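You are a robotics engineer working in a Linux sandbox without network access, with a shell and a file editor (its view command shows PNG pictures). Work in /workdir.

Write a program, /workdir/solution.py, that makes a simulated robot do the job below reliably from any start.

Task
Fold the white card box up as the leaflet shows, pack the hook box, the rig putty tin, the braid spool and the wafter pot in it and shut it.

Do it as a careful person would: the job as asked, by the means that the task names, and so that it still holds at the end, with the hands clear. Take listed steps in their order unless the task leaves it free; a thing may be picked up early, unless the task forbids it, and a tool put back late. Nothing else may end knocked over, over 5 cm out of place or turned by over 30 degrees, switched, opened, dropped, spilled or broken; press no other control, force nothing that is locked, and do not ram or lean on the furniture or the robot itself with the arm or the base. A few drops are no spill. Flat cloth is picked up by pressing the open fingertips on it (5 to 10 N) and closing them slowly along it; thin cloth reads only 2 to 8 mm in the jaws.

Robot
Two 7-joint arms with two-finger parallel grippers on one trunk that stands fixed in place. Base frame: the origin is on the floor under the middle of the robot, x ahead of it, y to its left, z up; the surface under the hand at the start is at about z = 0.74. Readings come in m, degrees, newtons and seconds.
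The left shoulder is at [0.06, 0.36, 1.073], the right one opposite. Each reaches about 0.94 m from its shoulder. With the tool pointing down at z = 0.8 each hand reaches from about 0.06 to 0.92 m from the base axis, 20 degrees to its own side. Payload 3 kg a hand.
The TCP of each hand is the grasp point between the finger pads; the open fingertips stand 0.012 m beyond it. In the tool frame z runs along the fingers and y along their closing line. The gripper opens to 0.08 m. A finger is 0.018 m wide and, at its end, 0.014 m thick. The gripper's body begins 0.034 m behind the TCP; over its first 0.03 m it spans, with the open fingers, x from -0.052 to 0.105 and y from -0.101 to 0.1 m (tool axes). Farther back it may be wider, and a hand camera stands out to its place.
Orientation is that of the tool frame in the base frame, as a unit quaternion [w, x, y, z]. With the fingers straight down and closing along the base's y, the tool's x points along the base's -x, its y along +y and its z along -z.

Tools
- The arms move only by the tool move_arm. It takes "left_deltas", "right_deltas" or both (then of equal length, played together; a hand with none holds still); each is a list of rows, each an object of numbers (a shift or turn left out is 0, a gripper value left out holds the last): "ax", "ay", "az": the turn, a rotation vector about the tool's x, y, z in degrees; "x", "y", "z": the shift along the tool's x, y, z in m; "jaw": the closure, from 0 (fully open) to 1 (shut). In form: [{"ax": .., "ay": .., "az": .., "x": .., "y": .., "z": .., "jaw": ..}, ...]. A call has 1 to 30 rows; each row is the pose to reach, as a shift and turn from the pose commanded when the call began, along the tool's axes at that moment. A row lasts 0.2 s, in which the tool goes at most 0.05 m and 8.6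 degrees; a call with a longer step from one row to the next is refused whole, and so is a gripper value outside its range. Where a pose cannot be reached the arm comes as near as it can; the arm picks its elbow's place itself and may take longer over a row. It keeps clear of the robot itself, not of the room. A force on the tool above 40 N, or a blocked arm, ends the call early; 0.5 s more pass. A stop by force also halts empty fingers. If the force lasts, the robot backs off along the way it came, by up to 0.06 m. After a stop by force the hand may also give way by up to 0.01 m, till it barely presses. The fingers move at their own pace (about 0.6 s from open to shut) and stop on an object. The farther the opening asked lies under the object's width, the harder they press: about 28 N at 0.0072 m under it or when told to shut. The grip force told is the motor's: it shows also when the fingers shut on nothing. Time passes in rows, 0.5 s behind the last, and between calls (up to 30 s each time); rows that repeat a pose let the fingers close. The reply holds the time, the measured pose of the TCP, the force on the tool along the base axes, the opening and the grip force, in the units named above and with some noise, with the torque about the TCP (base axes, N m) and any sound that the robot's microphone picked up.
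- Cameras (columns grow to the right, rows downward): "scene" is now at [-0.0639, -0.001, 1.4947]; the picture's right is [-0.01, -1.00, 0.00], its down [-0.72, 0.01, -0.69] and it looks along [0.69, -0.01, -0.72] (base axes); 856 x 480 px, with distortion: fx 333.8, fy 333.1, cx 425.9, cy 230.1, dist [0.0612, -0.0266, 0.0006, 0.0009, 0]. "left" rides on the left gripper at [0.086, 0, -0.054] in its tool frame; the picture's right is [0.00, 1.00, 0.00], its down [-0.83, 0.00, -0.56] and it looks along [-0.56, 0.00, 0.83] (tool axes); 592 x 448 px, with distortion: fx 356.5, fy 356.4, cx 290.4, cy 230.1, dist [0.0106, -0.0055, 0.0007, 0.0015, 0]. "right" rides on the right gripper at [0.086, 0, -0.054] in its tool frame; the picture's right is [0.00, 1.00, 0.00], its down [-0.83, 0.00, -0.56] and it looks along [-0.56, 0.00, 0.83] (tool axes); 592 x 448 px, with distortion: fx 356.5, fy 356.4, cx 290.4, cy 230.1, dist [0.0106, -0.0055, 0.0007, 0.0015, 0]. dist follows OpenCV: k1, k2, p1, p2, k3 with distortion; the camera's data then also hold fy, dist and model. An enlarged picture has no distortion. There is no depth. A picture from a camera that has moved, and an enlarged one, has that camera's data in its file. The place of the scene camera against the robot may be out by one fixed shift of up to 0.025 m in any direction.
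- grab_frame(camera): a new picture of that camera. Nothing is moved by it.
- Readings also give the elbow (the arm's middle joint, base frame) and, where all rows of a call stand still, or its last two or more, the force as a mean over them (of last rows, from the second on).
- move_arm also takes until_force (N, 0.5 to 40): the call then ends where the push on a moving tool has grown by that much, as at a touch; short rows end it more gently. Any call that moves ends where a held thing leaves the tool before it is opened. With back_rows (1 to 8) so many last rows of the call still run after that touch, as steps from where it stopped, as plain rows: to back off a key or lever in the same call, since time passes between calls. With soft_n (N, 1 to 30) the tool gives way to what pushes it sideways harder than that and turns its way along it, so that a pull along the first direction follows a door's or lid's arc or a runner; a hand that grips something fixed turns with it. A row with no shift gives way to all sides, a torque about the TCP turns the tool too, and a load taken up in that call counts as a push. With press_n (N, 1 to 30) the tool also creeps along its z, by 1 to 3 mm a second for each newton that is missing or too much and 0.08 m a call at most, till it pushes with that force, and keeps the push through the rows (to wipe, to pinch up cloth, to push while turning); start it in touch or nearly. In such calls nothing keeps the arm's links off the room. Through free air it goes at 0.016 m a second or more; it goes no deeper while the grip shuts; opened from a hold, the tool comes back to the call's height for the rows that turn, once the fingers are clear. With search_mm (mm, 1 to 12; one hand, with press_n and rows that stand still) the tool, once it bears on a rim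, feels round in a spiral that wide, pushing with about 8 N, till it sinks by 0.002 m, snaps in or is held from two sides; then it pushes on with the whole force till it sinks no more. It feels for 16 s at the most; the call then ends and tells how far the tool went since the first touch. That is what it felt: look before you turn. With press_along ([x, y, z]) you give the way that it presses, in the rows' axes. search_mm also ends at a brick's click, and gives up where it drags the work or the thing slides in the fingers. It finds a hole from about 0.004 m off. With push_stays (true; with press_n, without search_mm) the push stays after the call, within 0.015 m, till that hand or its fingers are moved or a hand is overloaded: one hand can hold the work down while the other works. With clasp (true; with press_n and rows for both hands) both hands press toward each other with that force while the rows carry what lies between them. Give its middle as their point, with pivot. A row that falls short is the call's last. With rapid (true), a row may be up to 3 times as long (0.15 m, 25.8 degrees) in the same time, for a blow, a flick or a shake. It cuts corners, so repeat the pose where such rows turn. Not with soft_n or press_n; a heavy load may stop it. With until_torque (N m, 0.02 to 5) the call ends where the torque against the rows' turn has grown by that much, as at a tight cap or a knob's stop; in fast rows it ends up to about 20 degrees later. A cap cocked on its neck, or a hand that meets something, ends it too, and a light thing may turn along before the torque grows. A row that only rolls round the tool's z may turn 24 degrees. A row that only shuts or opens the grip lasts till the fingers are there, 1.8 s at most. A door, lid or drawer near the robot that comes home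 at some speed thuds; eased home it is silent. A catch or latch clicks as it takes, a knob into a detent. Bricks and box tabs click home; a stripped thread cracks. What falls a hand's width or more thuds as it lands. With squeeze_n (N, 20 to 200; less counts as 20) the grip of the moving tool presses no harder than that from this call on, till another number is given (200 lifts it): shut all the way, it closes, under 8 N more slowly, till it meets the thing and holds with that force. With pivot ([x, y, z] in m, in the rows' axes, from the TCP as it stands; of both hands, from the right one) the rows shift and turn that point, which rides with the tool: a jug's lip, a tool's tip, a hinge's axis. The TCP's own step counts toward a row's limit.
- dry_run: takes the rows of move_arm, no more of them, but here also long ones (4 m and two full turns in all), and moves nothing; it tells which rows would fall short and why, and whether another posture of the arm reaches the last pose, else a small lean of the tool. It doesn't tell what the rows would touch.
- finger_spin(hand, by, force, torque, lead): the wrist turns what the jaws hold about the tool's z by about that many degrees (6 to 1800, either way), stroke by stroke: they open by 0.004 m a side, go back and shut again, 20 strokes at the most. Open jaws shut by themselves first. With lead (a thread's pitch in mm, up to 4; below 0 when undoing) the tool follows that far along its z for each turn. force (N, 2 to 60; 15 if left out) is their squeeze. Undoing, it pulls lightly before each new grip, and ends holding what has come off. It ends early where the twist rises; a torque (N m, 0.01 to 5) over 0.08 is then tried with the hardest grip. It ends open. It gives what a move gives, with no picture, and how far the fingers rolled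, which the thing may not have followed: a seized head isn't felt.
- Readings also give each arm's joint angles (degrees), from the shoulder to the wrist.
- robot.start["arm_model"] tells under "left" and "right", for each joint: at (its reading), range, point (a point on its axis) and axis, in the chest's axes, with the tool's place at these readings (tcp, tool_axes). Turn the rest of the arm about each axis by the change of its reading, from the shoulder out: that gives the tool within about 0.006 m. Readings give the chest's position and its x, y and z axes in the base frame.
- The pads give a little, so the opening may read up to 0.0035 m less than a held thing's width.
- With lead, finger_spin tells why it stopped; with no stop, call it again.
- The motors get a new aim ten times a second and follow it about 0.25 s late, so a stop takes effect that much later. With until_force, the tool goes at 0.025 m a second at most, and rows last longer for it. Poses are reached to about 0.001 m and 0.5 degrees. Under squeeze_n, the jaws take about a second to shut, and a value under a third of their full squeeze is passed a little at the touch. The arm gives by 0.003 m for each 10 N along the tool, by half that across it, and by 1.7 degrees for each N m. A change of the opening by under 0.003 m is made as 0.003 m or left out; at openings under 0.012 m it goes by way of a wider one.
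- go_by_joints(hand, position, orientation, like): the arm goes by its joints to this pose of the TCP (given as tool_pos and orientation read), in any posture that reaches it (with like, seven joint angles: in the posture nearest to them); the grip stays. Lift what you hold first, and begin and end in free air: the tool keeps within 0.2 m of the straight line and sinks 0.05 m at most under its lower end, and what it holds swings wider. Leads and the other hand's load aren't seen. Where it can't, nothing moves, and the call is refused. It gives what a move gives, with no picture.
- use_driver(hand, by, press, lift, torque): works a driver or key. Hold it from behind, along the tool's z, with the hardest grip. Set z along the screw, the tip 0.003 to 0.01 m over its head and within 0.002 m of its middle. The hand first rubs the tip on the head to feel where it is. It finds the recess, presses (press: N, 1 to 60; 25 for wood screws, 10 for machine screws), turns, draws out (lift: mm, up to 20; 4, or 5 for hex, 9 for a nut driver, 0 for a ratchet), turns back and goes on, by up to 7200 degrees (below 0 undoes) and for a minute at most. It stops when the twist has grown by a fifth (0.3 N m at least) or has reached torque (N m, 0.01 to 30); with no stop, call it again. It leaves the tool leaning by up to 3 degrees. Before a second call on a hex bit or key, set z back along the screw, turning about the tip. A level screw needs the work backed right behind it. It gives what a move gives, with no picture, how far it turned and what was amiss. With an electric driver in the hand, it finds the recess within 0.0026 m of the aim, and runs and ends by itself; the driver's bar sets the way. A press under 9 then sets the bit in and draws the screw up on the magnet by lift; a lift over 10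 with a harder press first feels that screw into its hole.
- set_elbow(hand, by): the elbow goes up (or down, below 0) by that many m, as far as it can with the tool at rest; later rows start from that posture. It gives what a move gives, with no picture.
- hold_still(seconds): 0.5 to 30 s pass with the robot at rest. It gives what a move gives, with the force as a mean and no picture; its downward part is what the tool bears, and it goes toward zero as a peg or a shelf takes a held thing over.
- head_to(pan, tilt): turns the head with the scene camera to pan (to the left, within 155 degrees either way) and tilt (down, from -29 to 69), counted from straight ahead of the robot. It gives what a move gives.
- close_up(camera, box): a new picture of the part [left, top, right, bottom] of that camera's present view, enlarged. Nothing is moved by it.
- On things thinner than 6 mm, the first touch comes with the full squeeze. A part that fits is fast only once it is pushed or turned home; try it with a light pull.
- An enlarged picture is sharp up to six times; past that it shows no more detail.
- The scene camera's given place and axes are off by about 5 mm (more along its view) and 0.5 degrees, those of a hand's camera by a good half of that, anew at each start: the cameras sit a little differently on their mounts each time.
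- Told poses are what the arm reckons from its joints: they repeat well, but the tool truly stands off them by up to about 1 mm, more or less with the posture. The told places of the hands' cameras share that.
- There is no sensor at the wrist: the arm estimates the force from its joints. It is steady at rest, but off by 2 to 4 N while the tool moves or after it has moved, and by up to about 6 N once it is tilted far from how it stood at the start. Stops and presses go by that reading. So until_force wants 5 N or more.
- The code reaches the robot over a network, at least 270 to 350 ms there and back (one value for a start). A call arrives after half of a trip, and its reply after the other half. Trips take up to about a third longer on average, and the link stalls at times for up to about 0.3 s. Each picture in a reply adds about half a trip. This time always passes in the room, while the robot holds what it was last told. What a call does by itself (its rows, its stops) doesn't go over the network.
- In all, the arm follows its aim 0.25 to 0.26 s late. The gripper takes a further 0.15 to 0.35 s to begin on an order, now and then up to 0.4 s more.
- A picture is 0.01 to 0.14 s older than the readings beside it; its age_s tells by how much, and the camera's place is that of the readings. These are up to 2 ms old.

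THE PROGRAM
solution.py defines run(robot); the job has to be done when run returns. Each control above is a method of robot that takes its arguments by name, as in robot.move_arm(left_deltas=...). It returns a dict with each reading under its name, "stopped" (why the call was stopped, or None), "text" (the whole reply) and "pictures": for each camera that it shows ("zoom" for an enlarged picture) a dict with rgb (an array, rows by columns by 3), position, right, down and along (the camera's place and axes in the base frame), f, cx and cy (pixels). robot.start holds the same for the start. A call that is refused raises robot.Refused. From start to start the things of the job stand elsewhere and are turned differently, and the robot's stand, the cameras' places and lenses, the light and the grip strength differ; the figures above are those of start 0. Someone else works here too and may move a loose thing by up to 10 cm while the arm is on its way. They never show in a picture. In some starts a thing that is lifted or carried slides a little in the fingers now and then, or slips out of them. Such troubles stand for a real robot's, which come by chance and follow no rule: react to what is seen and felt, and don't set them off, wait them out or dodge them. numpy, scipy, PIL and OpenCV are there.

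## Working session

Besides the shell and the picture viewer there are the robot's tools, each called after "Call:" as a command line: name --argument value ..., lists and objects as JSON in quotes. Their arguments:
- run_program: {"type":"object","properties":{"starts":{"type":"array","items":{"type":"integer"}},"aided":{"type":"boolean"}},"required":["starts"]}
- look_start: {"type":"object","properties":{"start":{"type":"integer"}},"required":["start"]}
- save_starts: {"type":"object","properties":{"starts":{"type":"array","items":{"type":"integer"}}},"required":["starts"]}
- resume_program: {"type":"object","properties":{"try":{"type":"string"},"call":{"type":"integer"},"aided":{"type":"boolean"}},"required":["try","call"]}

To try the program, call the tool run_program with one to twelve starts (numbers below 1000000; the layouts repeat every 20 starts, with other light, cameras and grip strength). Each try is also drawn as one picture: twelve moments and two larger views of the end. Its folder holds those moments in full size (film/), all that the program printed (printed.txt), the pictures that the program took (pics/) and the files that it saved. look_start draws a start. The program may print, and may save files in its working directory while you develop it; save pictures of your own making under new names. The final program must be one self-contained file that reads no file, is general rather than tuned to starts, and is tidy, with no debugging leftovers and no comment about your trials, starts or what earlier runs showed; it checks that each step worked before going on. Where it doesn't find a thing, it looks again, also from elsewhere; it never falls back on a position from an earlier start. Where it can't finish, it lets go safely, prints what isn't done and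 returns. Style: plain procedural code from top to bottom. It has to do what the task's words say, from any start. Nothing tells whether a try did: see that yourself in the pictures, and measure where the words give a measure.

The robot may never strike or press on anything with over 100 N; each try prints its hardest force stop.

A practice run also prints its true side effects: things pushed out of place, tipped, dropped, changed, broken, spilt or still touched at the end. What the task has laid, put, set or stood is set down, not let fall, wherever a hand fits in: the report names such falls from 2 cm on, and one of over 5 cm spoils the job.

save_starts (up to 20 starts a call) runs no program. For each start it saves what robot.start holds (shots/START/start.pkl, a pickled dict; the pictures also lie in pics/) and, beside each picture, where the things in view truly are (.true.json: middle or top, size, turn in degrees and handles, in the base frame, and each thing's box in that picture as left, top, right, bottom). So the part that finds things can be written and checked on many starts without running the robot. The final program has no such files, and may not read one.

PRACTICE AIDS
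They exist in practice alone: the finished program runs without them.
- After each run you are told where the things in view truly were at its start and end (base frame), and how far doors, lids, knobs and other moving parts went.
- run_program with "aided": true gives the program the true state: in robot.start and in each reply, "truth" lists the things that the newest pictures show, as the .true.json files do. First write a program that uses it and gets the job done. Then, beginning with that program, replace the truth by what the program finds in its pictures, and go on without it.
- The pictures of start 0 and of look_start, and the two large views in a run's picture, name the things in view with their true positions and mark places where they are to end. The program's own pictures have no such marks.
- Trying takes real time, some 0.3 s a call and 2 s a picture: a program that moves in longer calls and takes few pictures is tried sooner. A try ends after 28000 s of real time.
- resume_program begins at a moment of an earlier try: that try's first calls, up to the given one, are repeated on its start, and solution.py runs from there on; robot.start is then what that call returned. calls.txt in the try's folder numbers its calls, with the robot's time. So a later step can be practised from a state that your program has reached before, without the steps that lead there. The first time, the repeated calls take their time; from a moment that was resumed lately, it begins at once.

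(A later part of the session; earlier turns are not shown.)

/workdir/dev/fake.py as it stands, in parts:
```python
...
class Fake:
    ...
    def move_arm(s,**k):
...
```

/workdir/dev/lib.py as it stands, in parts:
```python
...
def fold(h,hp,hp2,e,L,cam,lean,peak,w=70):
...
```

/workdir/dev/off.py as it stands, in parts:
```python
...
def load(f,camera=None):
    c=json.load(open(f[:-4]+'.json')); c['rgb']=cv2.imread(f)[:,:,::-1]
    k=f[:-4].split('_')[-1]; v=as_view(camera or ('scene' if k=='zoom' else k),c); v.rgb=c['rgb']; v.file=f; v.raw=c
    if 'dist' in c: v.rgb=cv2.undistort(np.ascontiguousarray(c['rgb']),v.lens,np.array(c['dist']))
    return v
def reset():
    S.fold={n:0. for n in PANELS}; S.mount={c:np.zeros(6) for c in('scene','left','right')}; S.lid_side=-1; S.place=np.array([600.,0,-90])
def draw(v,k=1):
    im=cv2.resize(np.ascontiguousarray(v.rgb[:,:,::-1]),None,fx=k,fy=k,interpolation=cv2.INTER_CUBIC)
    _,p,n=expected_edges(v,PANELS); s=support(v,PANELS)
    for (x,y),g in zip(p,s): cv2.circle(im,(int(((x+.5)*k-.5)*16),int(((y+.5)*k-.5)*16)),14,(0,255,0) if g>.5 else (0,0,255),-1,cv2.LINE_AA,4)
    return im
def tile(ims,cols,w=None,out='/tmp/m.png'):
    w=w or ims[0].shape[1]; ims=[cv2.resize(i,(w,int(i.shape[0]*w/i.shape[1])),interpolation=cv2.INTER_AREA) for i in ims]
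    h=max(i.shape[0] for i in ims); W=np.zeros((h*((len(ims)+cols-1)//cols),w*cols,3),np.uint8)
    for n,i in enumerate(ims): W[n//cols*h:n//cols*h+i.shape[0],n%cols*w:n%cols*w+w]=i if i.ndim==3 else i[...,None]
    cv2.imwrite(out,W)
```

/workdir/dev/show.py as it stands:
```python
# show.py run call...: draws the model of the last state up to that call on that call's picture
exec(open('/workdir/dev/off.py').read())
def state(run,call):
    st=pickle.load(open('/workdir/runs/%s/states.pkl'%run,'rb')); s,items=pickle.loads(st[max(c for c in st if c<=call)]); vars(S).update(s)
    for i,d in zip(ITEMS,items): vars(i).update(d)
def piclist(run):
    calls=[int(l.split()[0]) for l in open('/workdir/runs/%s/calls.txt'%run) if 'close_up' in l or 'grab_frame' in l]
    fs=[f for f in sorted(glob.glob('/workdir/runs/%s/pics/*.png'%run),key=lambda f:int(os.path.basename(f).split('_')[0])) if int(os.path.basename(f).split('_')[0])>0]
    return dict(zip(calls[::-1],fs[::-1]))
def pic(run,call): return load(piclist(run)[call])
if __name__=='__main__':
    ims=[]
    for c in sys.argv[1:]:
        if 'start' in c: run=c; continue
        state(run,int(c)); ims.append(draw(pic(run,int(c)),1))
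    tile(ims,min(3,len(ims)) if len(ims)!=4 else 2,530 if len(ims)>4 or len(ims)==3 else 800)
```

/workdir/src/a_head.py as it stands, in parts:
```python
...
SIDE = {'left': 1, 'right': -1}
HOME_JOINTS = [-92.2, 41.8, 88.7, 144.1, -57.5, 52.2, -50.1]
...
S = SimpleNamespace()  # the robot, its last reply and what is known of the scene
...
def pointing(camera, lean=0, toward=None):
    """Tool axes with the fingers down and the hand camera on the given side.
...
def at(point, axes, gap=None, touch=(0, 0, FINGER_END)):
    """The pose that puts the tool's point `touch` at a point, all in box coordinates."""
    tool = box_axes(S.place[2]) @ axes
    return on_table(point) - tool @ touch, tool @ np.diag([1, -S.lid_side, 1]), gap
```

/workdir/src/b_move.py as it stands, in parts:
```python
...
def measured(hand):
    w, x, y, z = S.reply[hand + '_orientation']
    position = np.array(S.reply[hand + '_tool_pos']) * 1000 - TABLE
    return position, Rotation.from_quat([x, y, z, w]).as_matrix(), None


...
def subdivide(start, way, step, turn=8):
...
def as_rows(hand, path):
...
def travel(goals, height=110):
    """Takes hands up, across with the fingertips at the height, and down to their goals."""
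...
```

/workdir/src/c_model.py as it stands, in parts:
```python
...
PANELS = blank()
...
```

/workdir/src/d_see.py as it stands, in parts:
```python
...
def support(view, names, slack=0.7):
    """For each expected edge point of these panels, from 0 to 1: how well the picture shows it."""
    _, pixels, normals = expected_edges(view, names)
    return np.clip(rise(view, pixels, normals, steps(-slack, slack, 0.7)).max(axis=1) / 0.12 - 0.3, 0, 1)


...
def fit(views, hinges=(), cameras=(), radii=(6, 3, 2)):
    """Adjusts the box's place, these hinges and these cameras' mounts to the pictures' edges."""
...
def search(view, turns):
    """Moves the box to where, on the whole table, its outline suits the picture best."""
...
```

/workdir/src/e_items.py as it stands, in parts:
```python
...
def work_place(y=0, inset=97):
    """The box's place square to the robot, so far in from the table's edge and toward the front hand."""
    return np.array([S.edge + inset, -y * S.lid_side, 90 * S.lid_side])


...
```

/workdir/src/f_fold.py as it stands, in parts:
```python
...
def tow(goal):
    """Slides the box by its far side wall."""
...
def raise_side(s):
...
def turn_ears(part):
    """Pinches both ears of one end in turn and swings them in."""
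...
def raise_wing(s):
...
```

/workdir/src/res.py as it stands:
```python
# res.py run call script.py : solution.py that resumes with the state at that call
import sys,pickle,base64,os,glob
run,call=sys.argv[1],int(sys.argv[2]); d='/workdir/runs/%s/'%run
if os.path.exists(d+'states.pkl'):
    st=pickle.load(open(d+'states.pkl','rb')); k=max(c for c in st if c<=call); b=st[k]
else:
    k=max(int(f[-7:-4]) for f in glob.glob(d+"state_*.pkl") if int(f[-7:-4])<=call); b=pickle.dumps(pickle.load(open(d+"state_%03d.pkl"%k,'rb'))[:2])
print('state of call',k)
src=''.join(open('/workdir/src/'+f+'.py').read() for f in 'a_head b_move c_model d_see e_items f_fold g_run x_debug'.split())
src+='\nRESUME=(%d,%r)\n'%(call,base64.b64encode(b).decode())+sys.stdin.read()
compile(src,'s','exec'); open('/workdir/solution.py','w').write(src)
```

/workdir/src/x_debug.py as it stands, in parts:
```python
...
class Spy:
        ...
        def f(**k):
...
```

View /workdir/runs/073_start101/film.png

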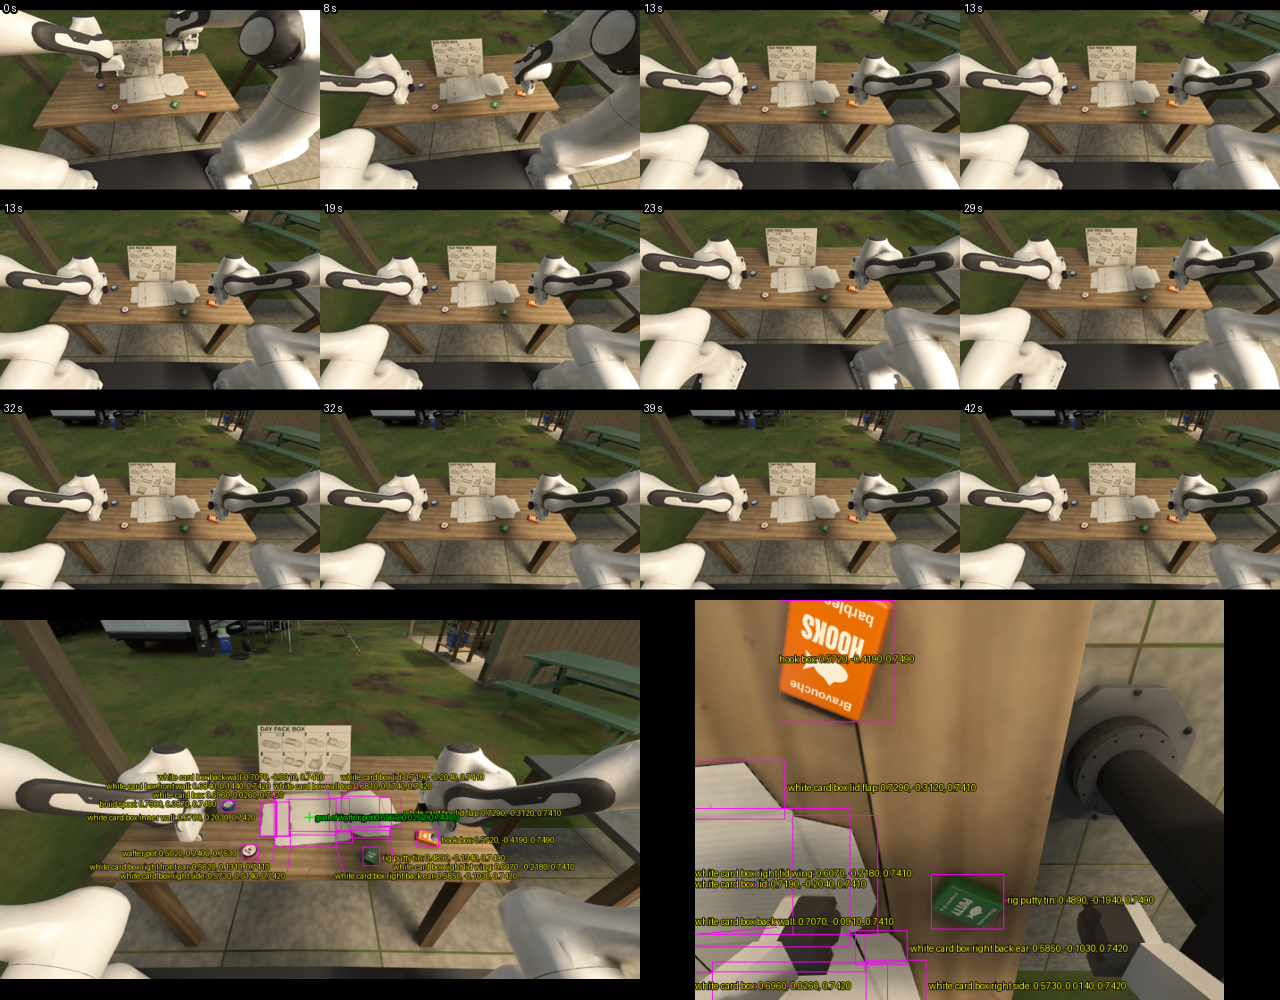

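```bash
cd /workdir; cat runs/073_start101/calls.txt | cut -c1-140; cat > /tmp/t2.py <<'E'
exec(open('/workdir/dev/show.py').read().split("if __name__")[0])
run='073_start101'; P=piclist(run); print(P)
ks=sorted(P); ims=[]
for k in range(0,9,3):
    reset(); wide=pic(run,ks[k+1]); close=pic(run,ks[k+2])
    search(wide, [turn + flip for turn in range(-48, 49, 3) for flip in (0, 180)]); print(S.place)
    S.lid_side=int(np.sign(S.place[2])); ims.append(draw(close))
    fit([close], radii=(10, 5, 2)); print(S.place,support(close,PANELS,1.4).mean()); ims.append(draw(close))
tile(ims,2,800)
E
python3 /tmp/t2.py
```

```text
1 3.7 s move_arm
2 7.9 s go_by_joints
3 11.7 s go_by_joints
4 13.0 s head_to
5 13.4 s grab_frame
6 15.7 s move_arm
7 16.0 s close_up
8 19.4 s move_arm
9 20.6 s close_up
10 22.3 s head_to
11 22.6 s grab_frame
12 25.6 s move_arm
13 25.9 s close_up
14 29.3 s move_arm
15 30.2 s close_up
16 32.0 s head_to
17 32.3 s grab_frame
18 35.2 s move_arm
19 35.6 s close_up
20 39.0 s move_arm
21 39.9 s close_up
22 42.3 s move_arm
{21: '/workdir/runs/073_start101/pics/026_zoom.png', 19: '/workdir/runs/073_start101/pics/023_zoom.png', 17: '/workdir/runs/073_start101/pics/021_scene.png', 15: '/workdir/runs/073_start101/pics/019_zoom.png', 13: '/workdir/runs/073_start101/pics/016_zoom.png', 11: '/workdir/runs/073_start101/pics/014_scene.png', 9: '/workdir/runs/073_start101/pics/012_zoom.png', 7: '/workdir/runs/073_start101/pics/009_zoom.png', 5: '/workdir/runs/073_start101/pics/007_scene.png'}
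[698.  30. -84.]
[697.06  33.68 -84.28] 0.53473115
[701.  30. -84.]
[698.93  33.98 -84.23] 0.531071
[698.  30. -84.]
[695.36  33.51 -84.35] 0.5488
```

View /tmp/m.png

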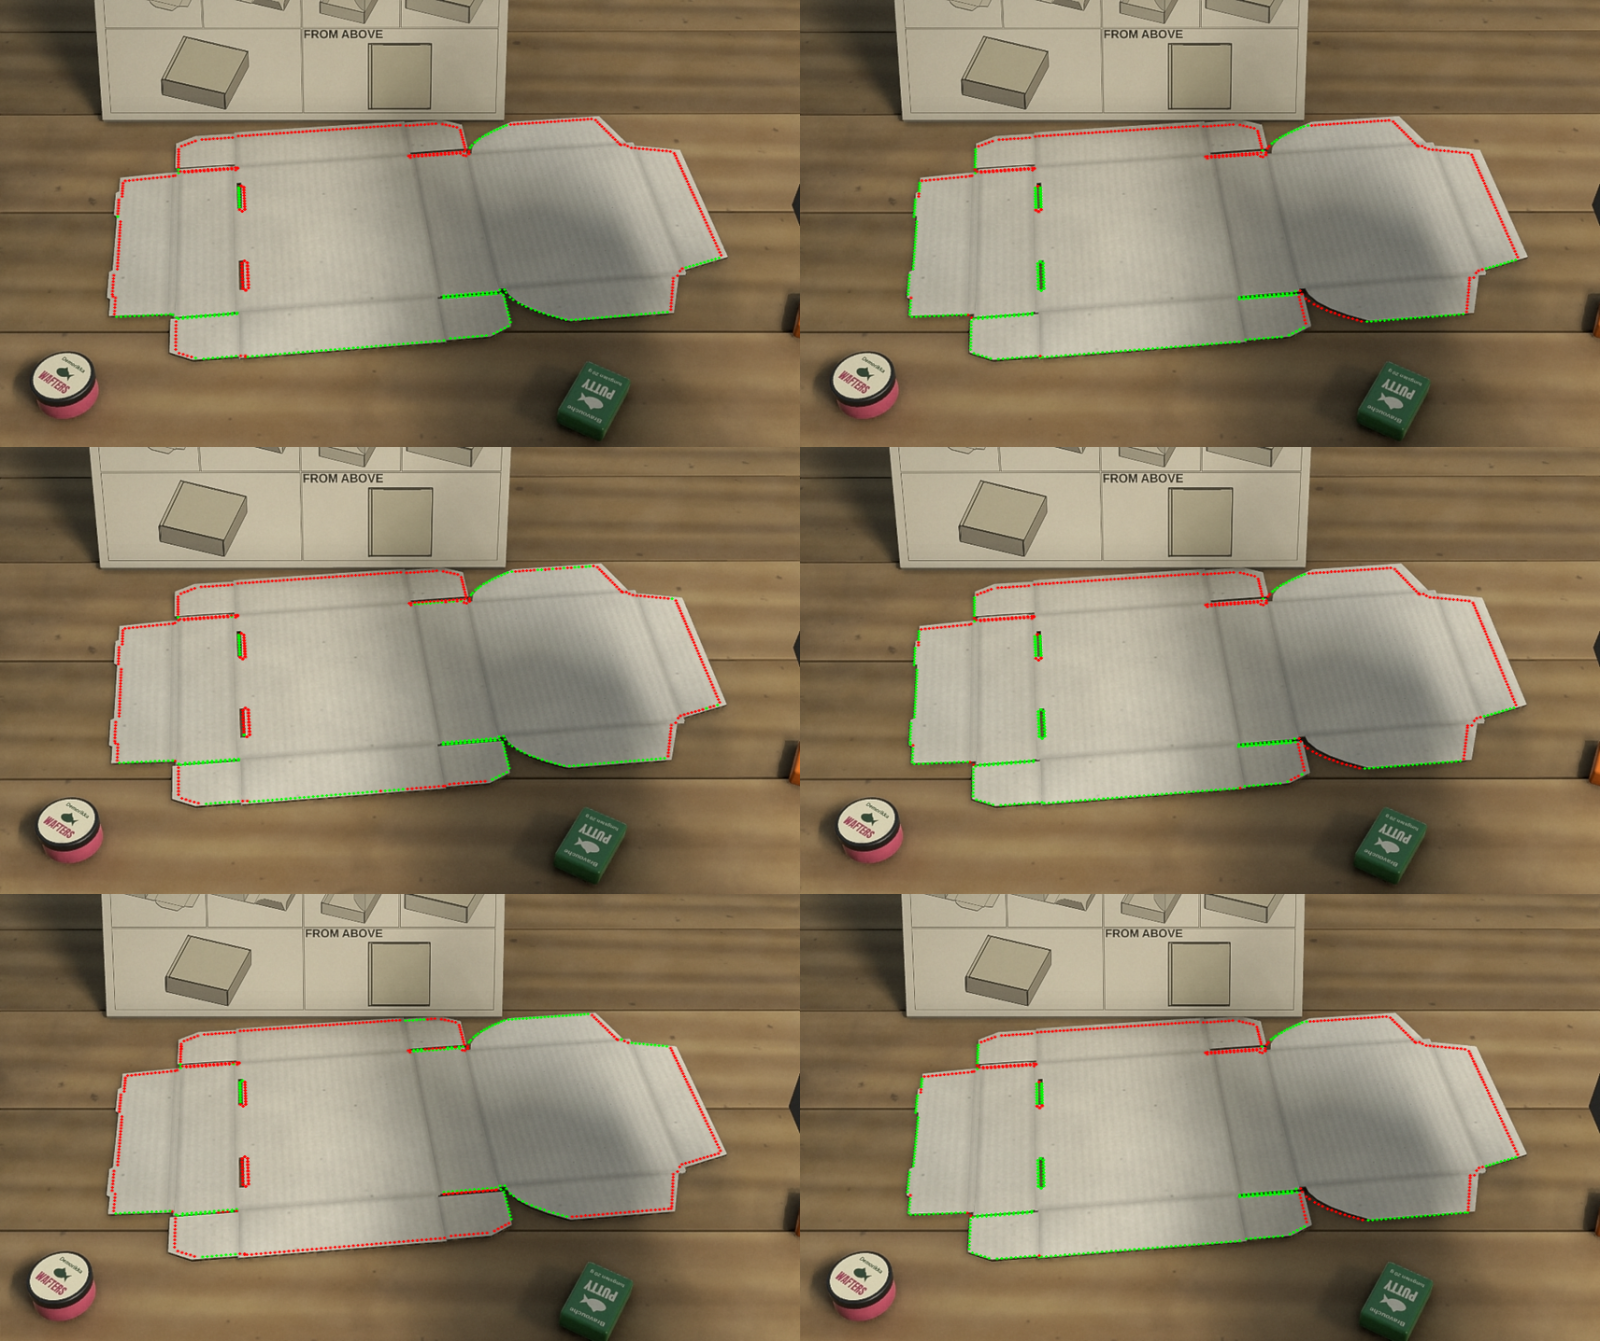

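```bash
cd /workdir/src; sed -n 72,82p ../runs/073_start107/calls.txt; python3 res.py 073_start107 73 <<'E'
def main():
    hand=S.front; axes=pointing(-V,15)
    goal=at((-178,-10,60),axes,14)
    travel({hand:at((-100,-10,100),axes,14)},100)
    for extra in (0,25):
        g=(goal[0]+[extra,0,0],goal[1],14)
        path=subdivide(S.aim[hand],[g,g],20)
        S.reply=S.robot.move_arm(left_deltas=as_rows(hand,path)); print(S.reply['text'][:420]); print('aim',g[0],'meas',measured(hand)[0])
        S.aim[hand]=g
        b=at((-100,-10,100),axes,14); path=subdivide(S.aim[hand],[b,b],20)
        S.reply=S.robot.move_arm(left_deltas=as_rows(hand,path)); print('back: aim',b[0],'meas',measured(hand)[0]); S.aim[hand]=measured(hand)
E
python3 - <<'E'
import json,glob
for n in range(20):
    t=json.load(open(glob.glob('/workdir/shots/%d/pics/*scene.true.json'%n)[0]))
    L=t if isinstance(t,list) else t.get('things',t)
    d={x['name']:x for x in L}
    print(n,*['%s(%d,%d)'%(k.split()[-1][:4],*[1000*c for c in d[k]['centre'][:2]]) for k in ('white card box','hook box','rig putty tin','braid spool','wafter pot') if k in d], d['white card box']['yaw'])
E
```

```text
72 166.0 s move_arm
73 168.5 s move_arm
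74 172.9 s move_arm
75 175.1 s move_arm
76 177.3 s move_arm
77 179.1 s move_arm
78 180.9 s move_arm
79 183.3 s move_arm
80 187.9 s move_arm
81 189.5 s go_by_joints
82 190.7 s go_by_joints
state of call 73
0 box(614,31) box(766,-426) tin(815,-316) spoo(492,287) pot(818,241) 167.0
1 box(696,26) box(572,-419) tin(489,-194) spoo(750,387) pot(502,240) -174.0
2 box(623,54) box(465,-356) tin(500,-457) spoo(443,270) pot(746,395) 178.0
3 box(648,55) box(794,-339) tin(557,-474) spoo(520,324) pot(712,434) 163.0
4 box(563,-162) box(651,-429) tin(507,-491) spoo(824,278) pot(517,285) 1.0
5 box(642,44) box(667,-408) tin(561,-377) spoo(890,350) pot(805,261) 164.0
6 box(541,63) box(447,-396) tin(685,-381) spoo(733,217) pot(712,464) -156.0
7 box(710,-56) box(894,-478) tin(696,-529) spoo(693,208) pot(696,353) 175.0
8 box(594,0) box(751,-383) tin(692,-268) spoo(523,506) pot(636,476) -8.0
9 box(596,-36) box(716,-547) tin(512,-583) spoo(791,280) pot(511,220) 151.0
10 box(558,-105) box(434,-446) tin(701,-541) spoo(478,182) pot(736,302) -177.0
11 box(640,-91) box(590,-614) tin(781,-571) spoo(811,128) pot(709,212) 177.0
12 box(580,-74) box(708,-480) tin(682,-371) spoo(609,371) pot(678,254) 20.0
13 box(563,-65) box(464,-297) tin(821,-458) spoo(735,207) pot(579,294) -156.0
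14 box(675,26) box(733,-436) tin(613,-476) spoo(757,359) pot(572,282) -166.0
15 box(666,19) box(760,-453) tin(537,-412) spoo(700,292) pot(869,335) 156.0
16 box(523,-208) box(757,-577) tin(667,-593) spoo(593,272) pot(745,114) -5.0
17 box(642,86) box(466,-320) tin(751,-331) spoo(709,403) pot(515,373) 161.0
18 box(677,-33) box(813,-474) tin(568,-466) spoo(727,249) pot(614,319) -170.0
19 box(538,25) box(689,-404) tin(439,-487) spoo(431,361) pot(608,317) -165.0
```

Call:
resume_program --try "073_start107" --call 73 --aided true

```text
start 107: the program ran to its end; ended at 184 s after 7 calls; force stops 0; side effects: dp box is still touched; dp box back is still touched; picture: runs/074_start107/film.png
truly, at the start (base frame, m): white card box middle [0.71, -0.056, 0.741], turned 175.0 degrees; hook box middle [0.894, -0.478, 0.749], turned -29.0 degrees; white card box inside top [0.71, -0.057, 0.743], turned 175.0 degrees; rig putty tin middle [0.696, -0.529, 0.749], turned -94.0 degrees; braid spool middle [0.693, 0.208, 0.749], turned 33.0 degrees; wafter pot middle [0.696, 0.353, 0.753], turned -48.0 degrees; white card box right lid wing middle [0.579, -0.281, 0.741], turned to 0.0 degrees (shut 90.0, open 0.0); white card box right back ear middle [0.578, -0.163, 0.741], turned to 0.0 degrees (shut 90.0, open 0.0); white card box lid middle [0.691, -0.286, 0.741], turned to 0.0 degrees (shut 90.0, open 0.0); white card box right front ear middle [0.596, 0.071, 0.741], turned to -0.0 degrees (shut 90.0, open 0.0); white card box back wall middle [0.7, -0.174, 0.741], turned to -0.0 degrees (shut 90.0, open 0.0); white card box lid flap middle [0.683, -0.394, 0.741], turned to 0.0 degrees (shut 90.0, open 0.0); white card box right side middle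 [0.587, -0.046, 0.741], turned to 0.0 degrees (shut 90.0, open 0.0); white card box inner wall middle [0.724, 0.121, 0.741], turned to -0.0 degrees (shut 90.0, open 0.0); white card box wall top middle [0.722, 0.092, 0.741], turned to -0.0 degrees (shut 90.0, open 0.0); white card box front wall middle [0.719, 0.062, 0.741], turned to -0.0 degrees (shut 90.0, open 0.0)
truly, at the end (base frame, m): white card box middle [0.621, -0.003, 0.741], turned 178.0 degrees; white card box inside top [0.621, -0.005, 0.743], turned 178.0 degrees; rig putty tin middle [0.696, -0.529, 0.749], turned -94.0 degrees; braid spool middle [0.596, 0.324, 0.749], turned 33.0 degrees; wafter pot middle [0.696, 0.353, 0.753], turned -48.0 degrees; white card box back wall middle [0.616, -0.121, 0.741], turned to -0.0 degrees (shut 90.0, open 0.0); white card box right back ear middle [0.51, -0.115, 0.768], turned to -17.6 degrees (shut 90.0, open 0.0); white card box right side middle [0.523, 0.001, 0.768], turned to 87.4 degrees (shut 90.0, open 0.0); white card box left side middle [0.744, -0.008, 0.742], turned to 0.0 degrees (shut 90.0, open 0.0); white card box left front ear middle [0.748, 0.11, 0.742], turned to 0.0 degrees (shut 90.0, open 0.0); white card box lid middle [0.612, -0.234, 0.741], turned to 0.0 degrees (shut 90.0, open 0.0); white card box left back ear middle [0.739, -0.125, 0.742], turned to 0.0 degrees (shut 90.0, open 0.0); white card box front wall middle [0.625, 0.115, 0.742], turned to 0.0 degrees (shut 90.0, open 0.0); white card box right lid wing middle [0.499, -0.233, 0.742], turned to 0.0 degrees (shut 90.0, open 0.0); white card box wall top middle [0.626, 0.145, 0.742], turned to -0.0 degrees (shut 90.0, open 0.0); white card box right front ear middle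 [0.519, 0.117, 0.768], turned to -17.6 degrees (shut 90.0, open 0.0)
truly, parts that move: white card box right lid wing turns from 90 (shut) to 0 (open) degrees: 0 at the start, 0 to 0 on the way, 0 at the end; white card box right back ear turns from 90 (shut) to 0 (open) degrees: 0 at the start, -37.6 to 0 on the way, -17.6 at the end; white card box lid turns from 90 (shut) to 0 (open) degrees: 0 at the start, 0 to 0 on the way, 0 at the end; white card box right front ear turns from 90 (shut) to 0 (open) degrees: -0 at the start, -37.7 to -0 on the way, -17.6 at the end; white card box back wall turns from 90 (shut) to 0 (open) degrees: -0 at the start, -0 to -0 on the way, -0 at the end; white card box lid flap turns from 90 (shut) to 0 (open) degrees: 0 at the start, 0 to 0 on the way, 0 at the end; white card box right side turns from 90 (shut) to 0 (open) degrees: 0 at the start, 0 to 149.2 on the way, 87.4 at the end; white card box inner wall turns from 90 (shut) to 0 (open) degrees: -0 at the start, -0 to -0 on the way, 0 at the end
time: 177.3
left_tool_pos: [0.8006, 0.003, 0.8113]
left_orientation: [0.092, 0.717, 0.685, -0.096]
left_wrist_force: [-0.3, 0.3, 0.6]
left_ft_torque: [0.07, 0.0, 0.12]
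left_opening: 0.0136
left_gripper_force: 0.0
left_joint angles: [9.7, 88.2, 57.4, 25.6, -45.4, 71.3, -64.7]
left_elbow: [0.361, 0.2381, 1.0379]
right_tool_pos: [0.5774, -0.072, 0.7559]
right_orientation: [-0.065, 0.023, 0.998, 0.002]
right_wrist_force:
aim [800.9   2.7  71.6] meas [800.6   3.   71.3]
back: aim [723.    6.1 111.6] meas [722.5   6.2 112. ]
time: 181.4
left_tool_pos: [0.801, 0.0041, 0.8206]
left_orientation: [0.091, 0.717, 0.685, -0.096]
left_wrist_force: [0.9, 0.5, 0.2]
left_ft_torque: [0.0, 0.07, 0.0]
left_opening: 0.0136
left_gripper_force: 0.0
left_joint angles: [7.1, 86.1, 58.0, 30.6, -46.0, 70.5, -63.2]
left_elbow: [0.367, 0.2509, 1.0511]
left hand out of reach, approached as far as the arm can: row 5 (row 5: the arm is stretched; short by 0.009 m
aim [825.9   2.7  71.6] meas [801.    4.1  80.6]
back: aim [723.    6.1 111.6] meas [698.1   7.2 120.6]
```

```bash
cd /workdir; cat dev/kin.py dev/fake.py; ls dev
```

```text
import pickle,numpy as np
from scipy.spatial.transform import Rotation as Rot
from scipy.optimize import least_squares
M=pickle.load(open('/workdir/shots/0/start.pkl','rb'))['arm_model']; CH=np.array([0,0,1.073])
def fk(h,q):
    m=M[h]; R=np.eye(3); t=np.zeros(3); P=[];A=[]
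    for a,p,d in zip(np.array(m['axis']),np.array(m['point']),np.radians(np.array(q)-m['at'])):
        P.append(R@p+t+CH); A.append(R@a); r=Rot.from_rotvec(a/np.linalg.norm(a)*d).as_matrix(); t=t+R@(p-r@p); R=R@r
    return np.array(P),np.array(A),R@m['tcp']+t+CH,R@np.array(m['tool_axes']).T
def ik(h,p,R,q0=None):
    m=M[h]; lo,hi=np.array(m['range']).T; best=None
    for j7 in ((-150,-50,50) if q0 is None else (q0[6],)):
        s=np.array([*(m['at'] if q0 is None else q0)[:6],j7],float)
        def f(q):
            _,_,t,T=fk(h,q); return np.r_[(t-p)*1000,Rot.from_matrix(T.T@R).as_rotvec()*300,q[2]*0.01,q[4]*0.002]
        r=least_squares(f,np.clip(s,lo+1,hi-1),bounds=(lo,hi))
        if best is None or r.cost<best.cost: best=r
    return best.x,np.linalg.norm(best.fun[:6])
def spheres(h,q):
    P,A,t,T=fk(h,q); w=P[5]; f=(w-P[3]); j6=A[5]*(-1 if h=='left' else 1); fa=A[4]*np.sign(A[4]@f); out=[]
    for s in np.linspace(0,0.14,8): out.append(('bridge',w+j6*(0.083-0.1*s)-fa*s,0.047-0.1*s))
    for s in np.linspace(0.2,0.36,6): out.append(('fore',w-fa*s,0.06))
    out.append(('j6',w,0.05))
    for s in np.linspace(0.10,0.245,7): out.append(('j7',t-T[:,2]*s,0.046))
    out.append(('j67',(w+t-T[:,2]*0.207)/2,0.05))
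    for y in np.linspace(-0.075,0.075,7):
        for z in(0.06,0.08): out.append(('hand',t-T[:,2]*z+T[:,1]*y,0.028))
    out.append(('cam',t-T[:,2]*0.062+T[:,0]*0.085,0.028)); out.append(('mx',t-T[:,2]*0.052-T[:,0]*0.036,0.02))
    return out
def gap(ql,qr):
    a,b=spheres('left',ql),spheres('right',qr)
    d=np.linalg.norm(np.array([x[1] for x in a])[:,None]-np.array([x[1] for x in b]),axis=2)-np.add.outer([x[2] for x in a],[x[2] for x in b])
    i,j=np.unravel_index(d.argmin(),d.shape); return (round(d[i,j]*1000),a[i][0],b[j][0])
if __name__=='__main__':
    np.set_printoptions(precision=3,suppress=True)
    ql=[24.1,38.7,20.2,123.8,26.3,6.9,-76.3]; qr=[-20.9,32.2,58.4,158.0,49.1,-11.7,-109.4]
    for h,q in(('left',ql),('right',qr)):
        P,A,t,T=fk(h,q); print(t,P[3],P[5],A[5]); print(ik(h,t,T))
    print(gap(ql,qr))
def step(h,q,p,R,lam=0.02,W=np.ones(7)):
    lo,hi=np.array(M[h]['range']).T; q=np.array(q,float)
    for it in range(30):
        P,A,t,T=fk(h,q); e=np.r_[p-t,0.3*Rot.from_matrix(R@T.T).as_rotvec()]
        if np.linalg.norm(e)<2e-4: break
        J=np.vstack([np.cross(A,t-P).T,0.3*A.T])*W
        for k in range(3):
            d=np.degrees(W*(J.T@np.linalg.solve(J@J.T+lam**2*np.eye(6),e)))
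            bad=((q>=hi-1e-6)&(d>0))|((q<=lo+1e-6)&(d<0))
            if not bad.any(): break
            J[:,bad]=0
        q=np.clip(q+d,lo,hi)
    return q,np.linalg.norm(e)
import sys; sys.path.insert(0,'/workdir/dev')
import kin,numpy as np
from scipy.spatial.transform import Rotation as Rot
class Fake:
    def __init__(s,ql,qr):
        s.q=dict(left=np.array(ql,float),right=np.array(qr,float)); s.cmd={h:kin.fk(h,s.q[h])[2:] for h in s.q}; s.reset()
    def reset(s): s.g=(999,); s.err=0; s.marg=(999,)
    def rep(s):
        r=dict(stopped=None,text='time',time=0)
        for h in s.q:
            t,T=kin.fk(h,s.q[h])[2:]; x=Rot.from_matrix(T).as_quat(); r[h+'_tool_pos']=t; r[h+'_orientation']=[x[3],*x[:3]]
            r[h+'_wrist_force']=[0,0,0]; r[h+'_opening']=0; r[h+'_joint angles']=s.q[h]
        return r
    def hold_still(s,**k): return s.rep()
    def move_arm(s,**k):
        hs=[h for h in s.q if h+'_deltas' in k]; st=dict(s.cmd); n=len(k[hs[0]+'_deltas'])
        for i in range(n):
            for h in hs:
                p0,R0=st[h]; w=k[h+'_deltas'][i]
                s.cmd[h]=(p0+R0@[w['x'],w['y'],w['z']],R0@Rot.from_rotvec([w['ax'],w['ay'],w['az']],degrees=True).as_matrix())
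                s.q[h],e=kin.step(h,s.q[h],*s.cmd[h]); s.err=max(s.err,e)
                lo,hi=np.array(kin.M[h]['range']).T; m=np.minimum(s.q[h]-lo,hi-s.q[h]); s.marg=min(s.marg,(round(m.min()),h[0],int(m.argmin())+1))
            if i%3==0 or i==n-1: s.g=min(s.g,kin.gap(s.q['left'],s.q['right']))
        return s.rep()
def mirror(q): return np.array(q)
def home(p,az,q1):
    R=Rot.from_euler('z',az+180,degrees=True).as_matrix()@np.diag([-1.,1,-1])
    def f(q):
        _,_,t,T=kin.fk('left',q); return np.r_[(t-p)*1000,Rot.from_matrix(T.T@R).as_rotvec()*300,q[0]-q1]
    return kin.least_squares(f,[q1,20,-q1,140,-10,40,-60]).x
def swivel(P):
    a=P[5]-P[0]; a/=np.linalg.norm(a); up=np.array([0,0,1])-a*a[2]; up/=np.linalg.norm(up); e=P[3]-P[0]
    return np.degrees(np.arctan2(e@np.cross(up,a),e@up))
def home(p,az,sw):
    R=Rot.from_euler('z',az+180,degrees=True).as_matrix()@np.diag([-1.,1,-1])
    def f(q):
        P,_,t,T=kin.fk('left',q); return np.r_[(t-p)*1000,Rot.from_matrix(T.T@R).as_rotvec()*300,swivel(P)-sw]
    return kin.least_squares(f,[-50,30,60,140,-30,40,-60]).x
e1.py
e10.py
e11.py
e12.py
e13.py
e14.py
e15.py
e16.py
e17.py
e18.py
e19.py
e2.py
e20.py
e21.py
e22.py
e23.py
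e24.py
e25.py
e26.py
e27.py
e28.py
e29.py
e3.py
e30.py
e31.py
e32.py
e4.py
e5.py
e6.py
e7.py
e8.py
e9.py
fake.py
kin.py
lg.sh
lib.py
mk.sh
mont.py
names.py
off.py
ortho.py
orthoall.py
show.py
t1.py
t2.py
t3.py
t4.py
t5.py
t6.py
```

```bash
cd /workdir; cat > dev/reach.py <<'E'
exec(open('/workdir/dev/off.py').read())
sys.path.insert(0,'/workdir/dev'); import kin,fake
class F(fake.Fake):
    def reset(s): s.g=(999,); s.err=0; s.marg=(999,); s.far={'left':0,'right':0}
    def move_arm(s,**k):
        hs=[h for h in s.q if h+'_deltas' in k]
        for h in hs:
            p0,R0=s.cmd[h]
            for w in k[h+'_deltas']:
                p=p0+R0@[w['x'],w['y'],w['z']]; R=R0@Rotation.from_rotvec([w['ax'],w['ay'],w['az']],degrees=True).as_matrix()
                d=p-R[:,2]*0.2104-np.array([.06,.36*SIDE[h],1.073]); a=d@R[:,2]; r=np.sqrt(d@d-a*a)-0.088
                s.far[h]=max(s.far[h],round(1000*np.hypot(a,r)))
        return super().move_arm(**k)
def confirm(*a): pass
def grab(*a): pass
def home():
    S.robot=F(HOME_JOINTS,HOME_JOINTS); S.reply=S.robot.rep(); S.aim={h:measured(h) for h in SIDE}
if __name__=='__main__':
    reset(); S.edge=float(sys.argv[1]); y0=float(sys.argv[2]); S.lid_side=int(sys.argv[3]); S.back,S.front=('left','right')[::S.lid_side]; S.clicks=0; S.peak={}; S.overhead=148; S.locked={}
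    home(); S.robot.reset()
    p=np.array([.8006,.003,.8113]); R=Rotation.from_quat([.717,.685,-.096,.092]).as_matrix(); d=p-R[:,2]*.2104-[.06,.36,1.073]; a=d@R[:,2]; print('limit',np.hypot(a,np.sqrt(d@d-a*a)-.088))
    def click_tabs(): pass
    def t(name,place,f):
        home(); S.place=place+[5,0,0]
        try: f()
        except Trouble as e: print('  trouble',e)
        r=S.robot; print(name,'far',r.far[S.front],r.far[S.back],'err %.0f'%(r.err*1000),'gap',r.g,'margin',r.marg)
    m=work_place(y0); a=work_place(140); b=work_place(0,120)
    t('side+',m,lambda:raise_side(1)); t('side-',m,lambda:raise_side(-1))
    t('fe',m,lambda:turn_ears('front ear')); t('be',m,lambda:turn_ears('back ear'))
    t('front',m,raise_front); t('roll',m,roll_over); t('tow',m,lambda:tow(a))
    t('w+',a,lambda:raise_wing(1)); t('w-',a,lambda:raise_wing(-1)); t('flap',a,raise_flap); t('tow',a,lambda:tow(b))
    t('back',b,raise_back); t('shut',b,shut_lid)
    for pt in ((-160,400,135),(-160,130,85),(-36,38,10),(-36,-38,10)):
        for h in SIDE: t('carry %s %s'%(h,pt),b,lambda:travel({h:at(pt,pointing(V*SIDE[h]*S.lid_side))},135))
E
python3 dev/reach.py 520 0 -1; python3 dev/reach.py 520 100 -1 | head -8
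```

```text
limit 0.7173249587985709
side+ far 466 586 err 0 gap (32, 'hand', 'hand') margin (25, 'r', 2)
side- far 721 543 err 2 gap (17, 'bridge', 'j7') margin (7, 'l', 2)
fe far 623 508 err 0 gap (107, 'cam', 'mx') margin (17, 'l', 7)
be far 523 623 err 0 gap (60, 'j7', 'cam') margin (17, 'r', 7)
front far 525 552 err 0 gap (37, 'hand', 'j7') margin (30, 'l', 4)
roll far 548 508 err 0 gap (121, 'hand', 'mx') margin (30, 'l', 4)
tow far 640 0 err 0 gap (340, 'mx', 'hand') margin (25, 'l', 2)
w+ far 588 418 err 0 gap (33, 'mx', 'hand') margin (25, 'l', 2)
w- far 580 675 err 0 gap (36, 'mx', 'hand') margin (16, 'r', 2)
flap far 589 590 err 0 gap (27, 'mx', 'hand') margin (24, 'r', 2)
tow far 657 0 err 0 gap (345, 'bridge', 'mx') margin (23, 'l', 2)
back far 529 674 err 0 gap (22, 'j7', 'j7') margin (27, 'l', 2)
shut far 535 540 err 0 gap (63, 'mx', 'hand') margin (21, 'l', 2)
  trouble a hand fell short of its aim
carry left (-160, 400, 135) far 977 0 err 495 gap (57, 'hand', 'hand') margin (0, 'l', 2)
carry right (-160, 400, 135) far 0 659 err 0 gap (608, 'mx', 'mx') margin (30, 'r', 4)
  trouble a hand fell short of its aim
carry left (-160, 130, 85) far 804 0 err 115 gap (181, 'bridge', 'mx') margin (0, 'l', 4)
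carry right (-160, 130, 85) far 0 692 err 0 gap (415, 'hand', 'bridge') margin (25, 'r', 2)
carry left (-36, 38, 10) far 657 0 err 0 gap (254, 'bridge', 'mx') margin (25, 'l', 2)
carry right (-36, 38, 10) far 0 620 err 0 gap (328, 'mx', 'bridge') margin (30, 'r', 2)
carry left (-36, -38, 10) far 620 0 err 0 gap (328, 'bridge', 'mx') margin (30, 'l', 2)
carry right (-36, -38, 10) far 0 657 err 0 gap (254, 'mx', 'bridge') margin (25, 'r', 2)
limit 0.7173249587985709
side+ far 430 634 err 0 gap (33, 'hand', 'hand') margin (21, 'r', 2)
side- far 689 595 err 0 gap (30, 'bridge', 'j7') margin (15, 'l', 2)
fe far 593 542 err 0 gap (107, 'cam', 'mx') margin (22, 'l', 7)
be far 496 672 err 0 gap (60, 'j7', 'cam') margin (14, 'r', 7)
front far 493 602 err 0 gap (37, 'hand', 'j7') margin (26, 'r', 2)
roll far 511 542 err 0 gap (122, 'hand', 'mx') margin (30, 'l', 4)
tow far 606 0 err 0 gap (434, 'bridge', 'mx') margin (28, 'l', 2)
```

```bash
cd /workdir; grep LOOK runs/073_start105/log.txt | sed -n 10,16p; cat > /tmp/t3.py <<'E'
exec(open('/workdir/dev/show.py').read().split("if __name__")[0])
run='073_start105'; ims=[]
state(run,271); v=pic(run,271); ims.append(cv2.imread(v.file))
for a in range(60,140,4):
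    S.fold['wing',-1]=a; s=support(v,[('wing',-1)],.67); print(a,len(s),'%.1f'%(s-.35).sum(),end='; ')
    if a in(92,132): ims.append(draw(v))
ims=[i[80:330,480:856] for i in ims]
tile(ims,3,530)
E
python3 /tmp/t3.py
```

```text
[187] LOOK t=472 [521.9  -3.3 -91.4] err [ 0.9 -0.3 -0.4] sup 0.97 fron=43 top=9 s+=85 fe+=84 be+=86 s-=85 fe-=85 be-=86
[211] LOOK t=539 [521.5  -6.  -91.3] err [ 0.5 -0.  -0.3] sup 0.96 be+=86 be-=86
[222] LOOK t=562 [521.  140.1 -89.9] err [1.  0.1 0.1] sup 0.97 be+=86 be-=87
[238] LOOK t=618 [519.3 142.  -89.7] err [1.3 0.  0.3] sup 0.94 be+=86 w+=94 be-=86
[254] LOOK t=672 [517.8 143.5 -90.1] err [ 1.8  0.5 -0.1] sup 0.93 be+=86 w+=94 be-=86 w-=131
[271] LOOK t=723 [514.7 146.8 -89.6] err [ 1.7  0.8 -0.6] sup 0.89 flap=61 be+=85 w+=94 be-=86 w-=132
[283] LOOK t=748 [543.6  -0.1 -90.1] err [ 0.6  0.9 -0.1] sup 0.92 flap=61 be+=85 w+=94 be-=85 w-=133(93!)
60 65 -18.2; 64 65 -18.2; 68 64 -17.6; 72 64 -17.2; 76 64 -16.5; 80 64 -15.3; 84 62 -10.5; 88 49 2.7; 92 49 8.6; 96 49 21.7; 100 49 -1.8; 104 49 -5.9; 108 49 -10.6; 112 49 -13.3; 116 51 -12.7; 120 49 -12.8; 124 51 -10.9; 128 77 -13.6; 132 95 19.2; 136 145 -24.1; 
```

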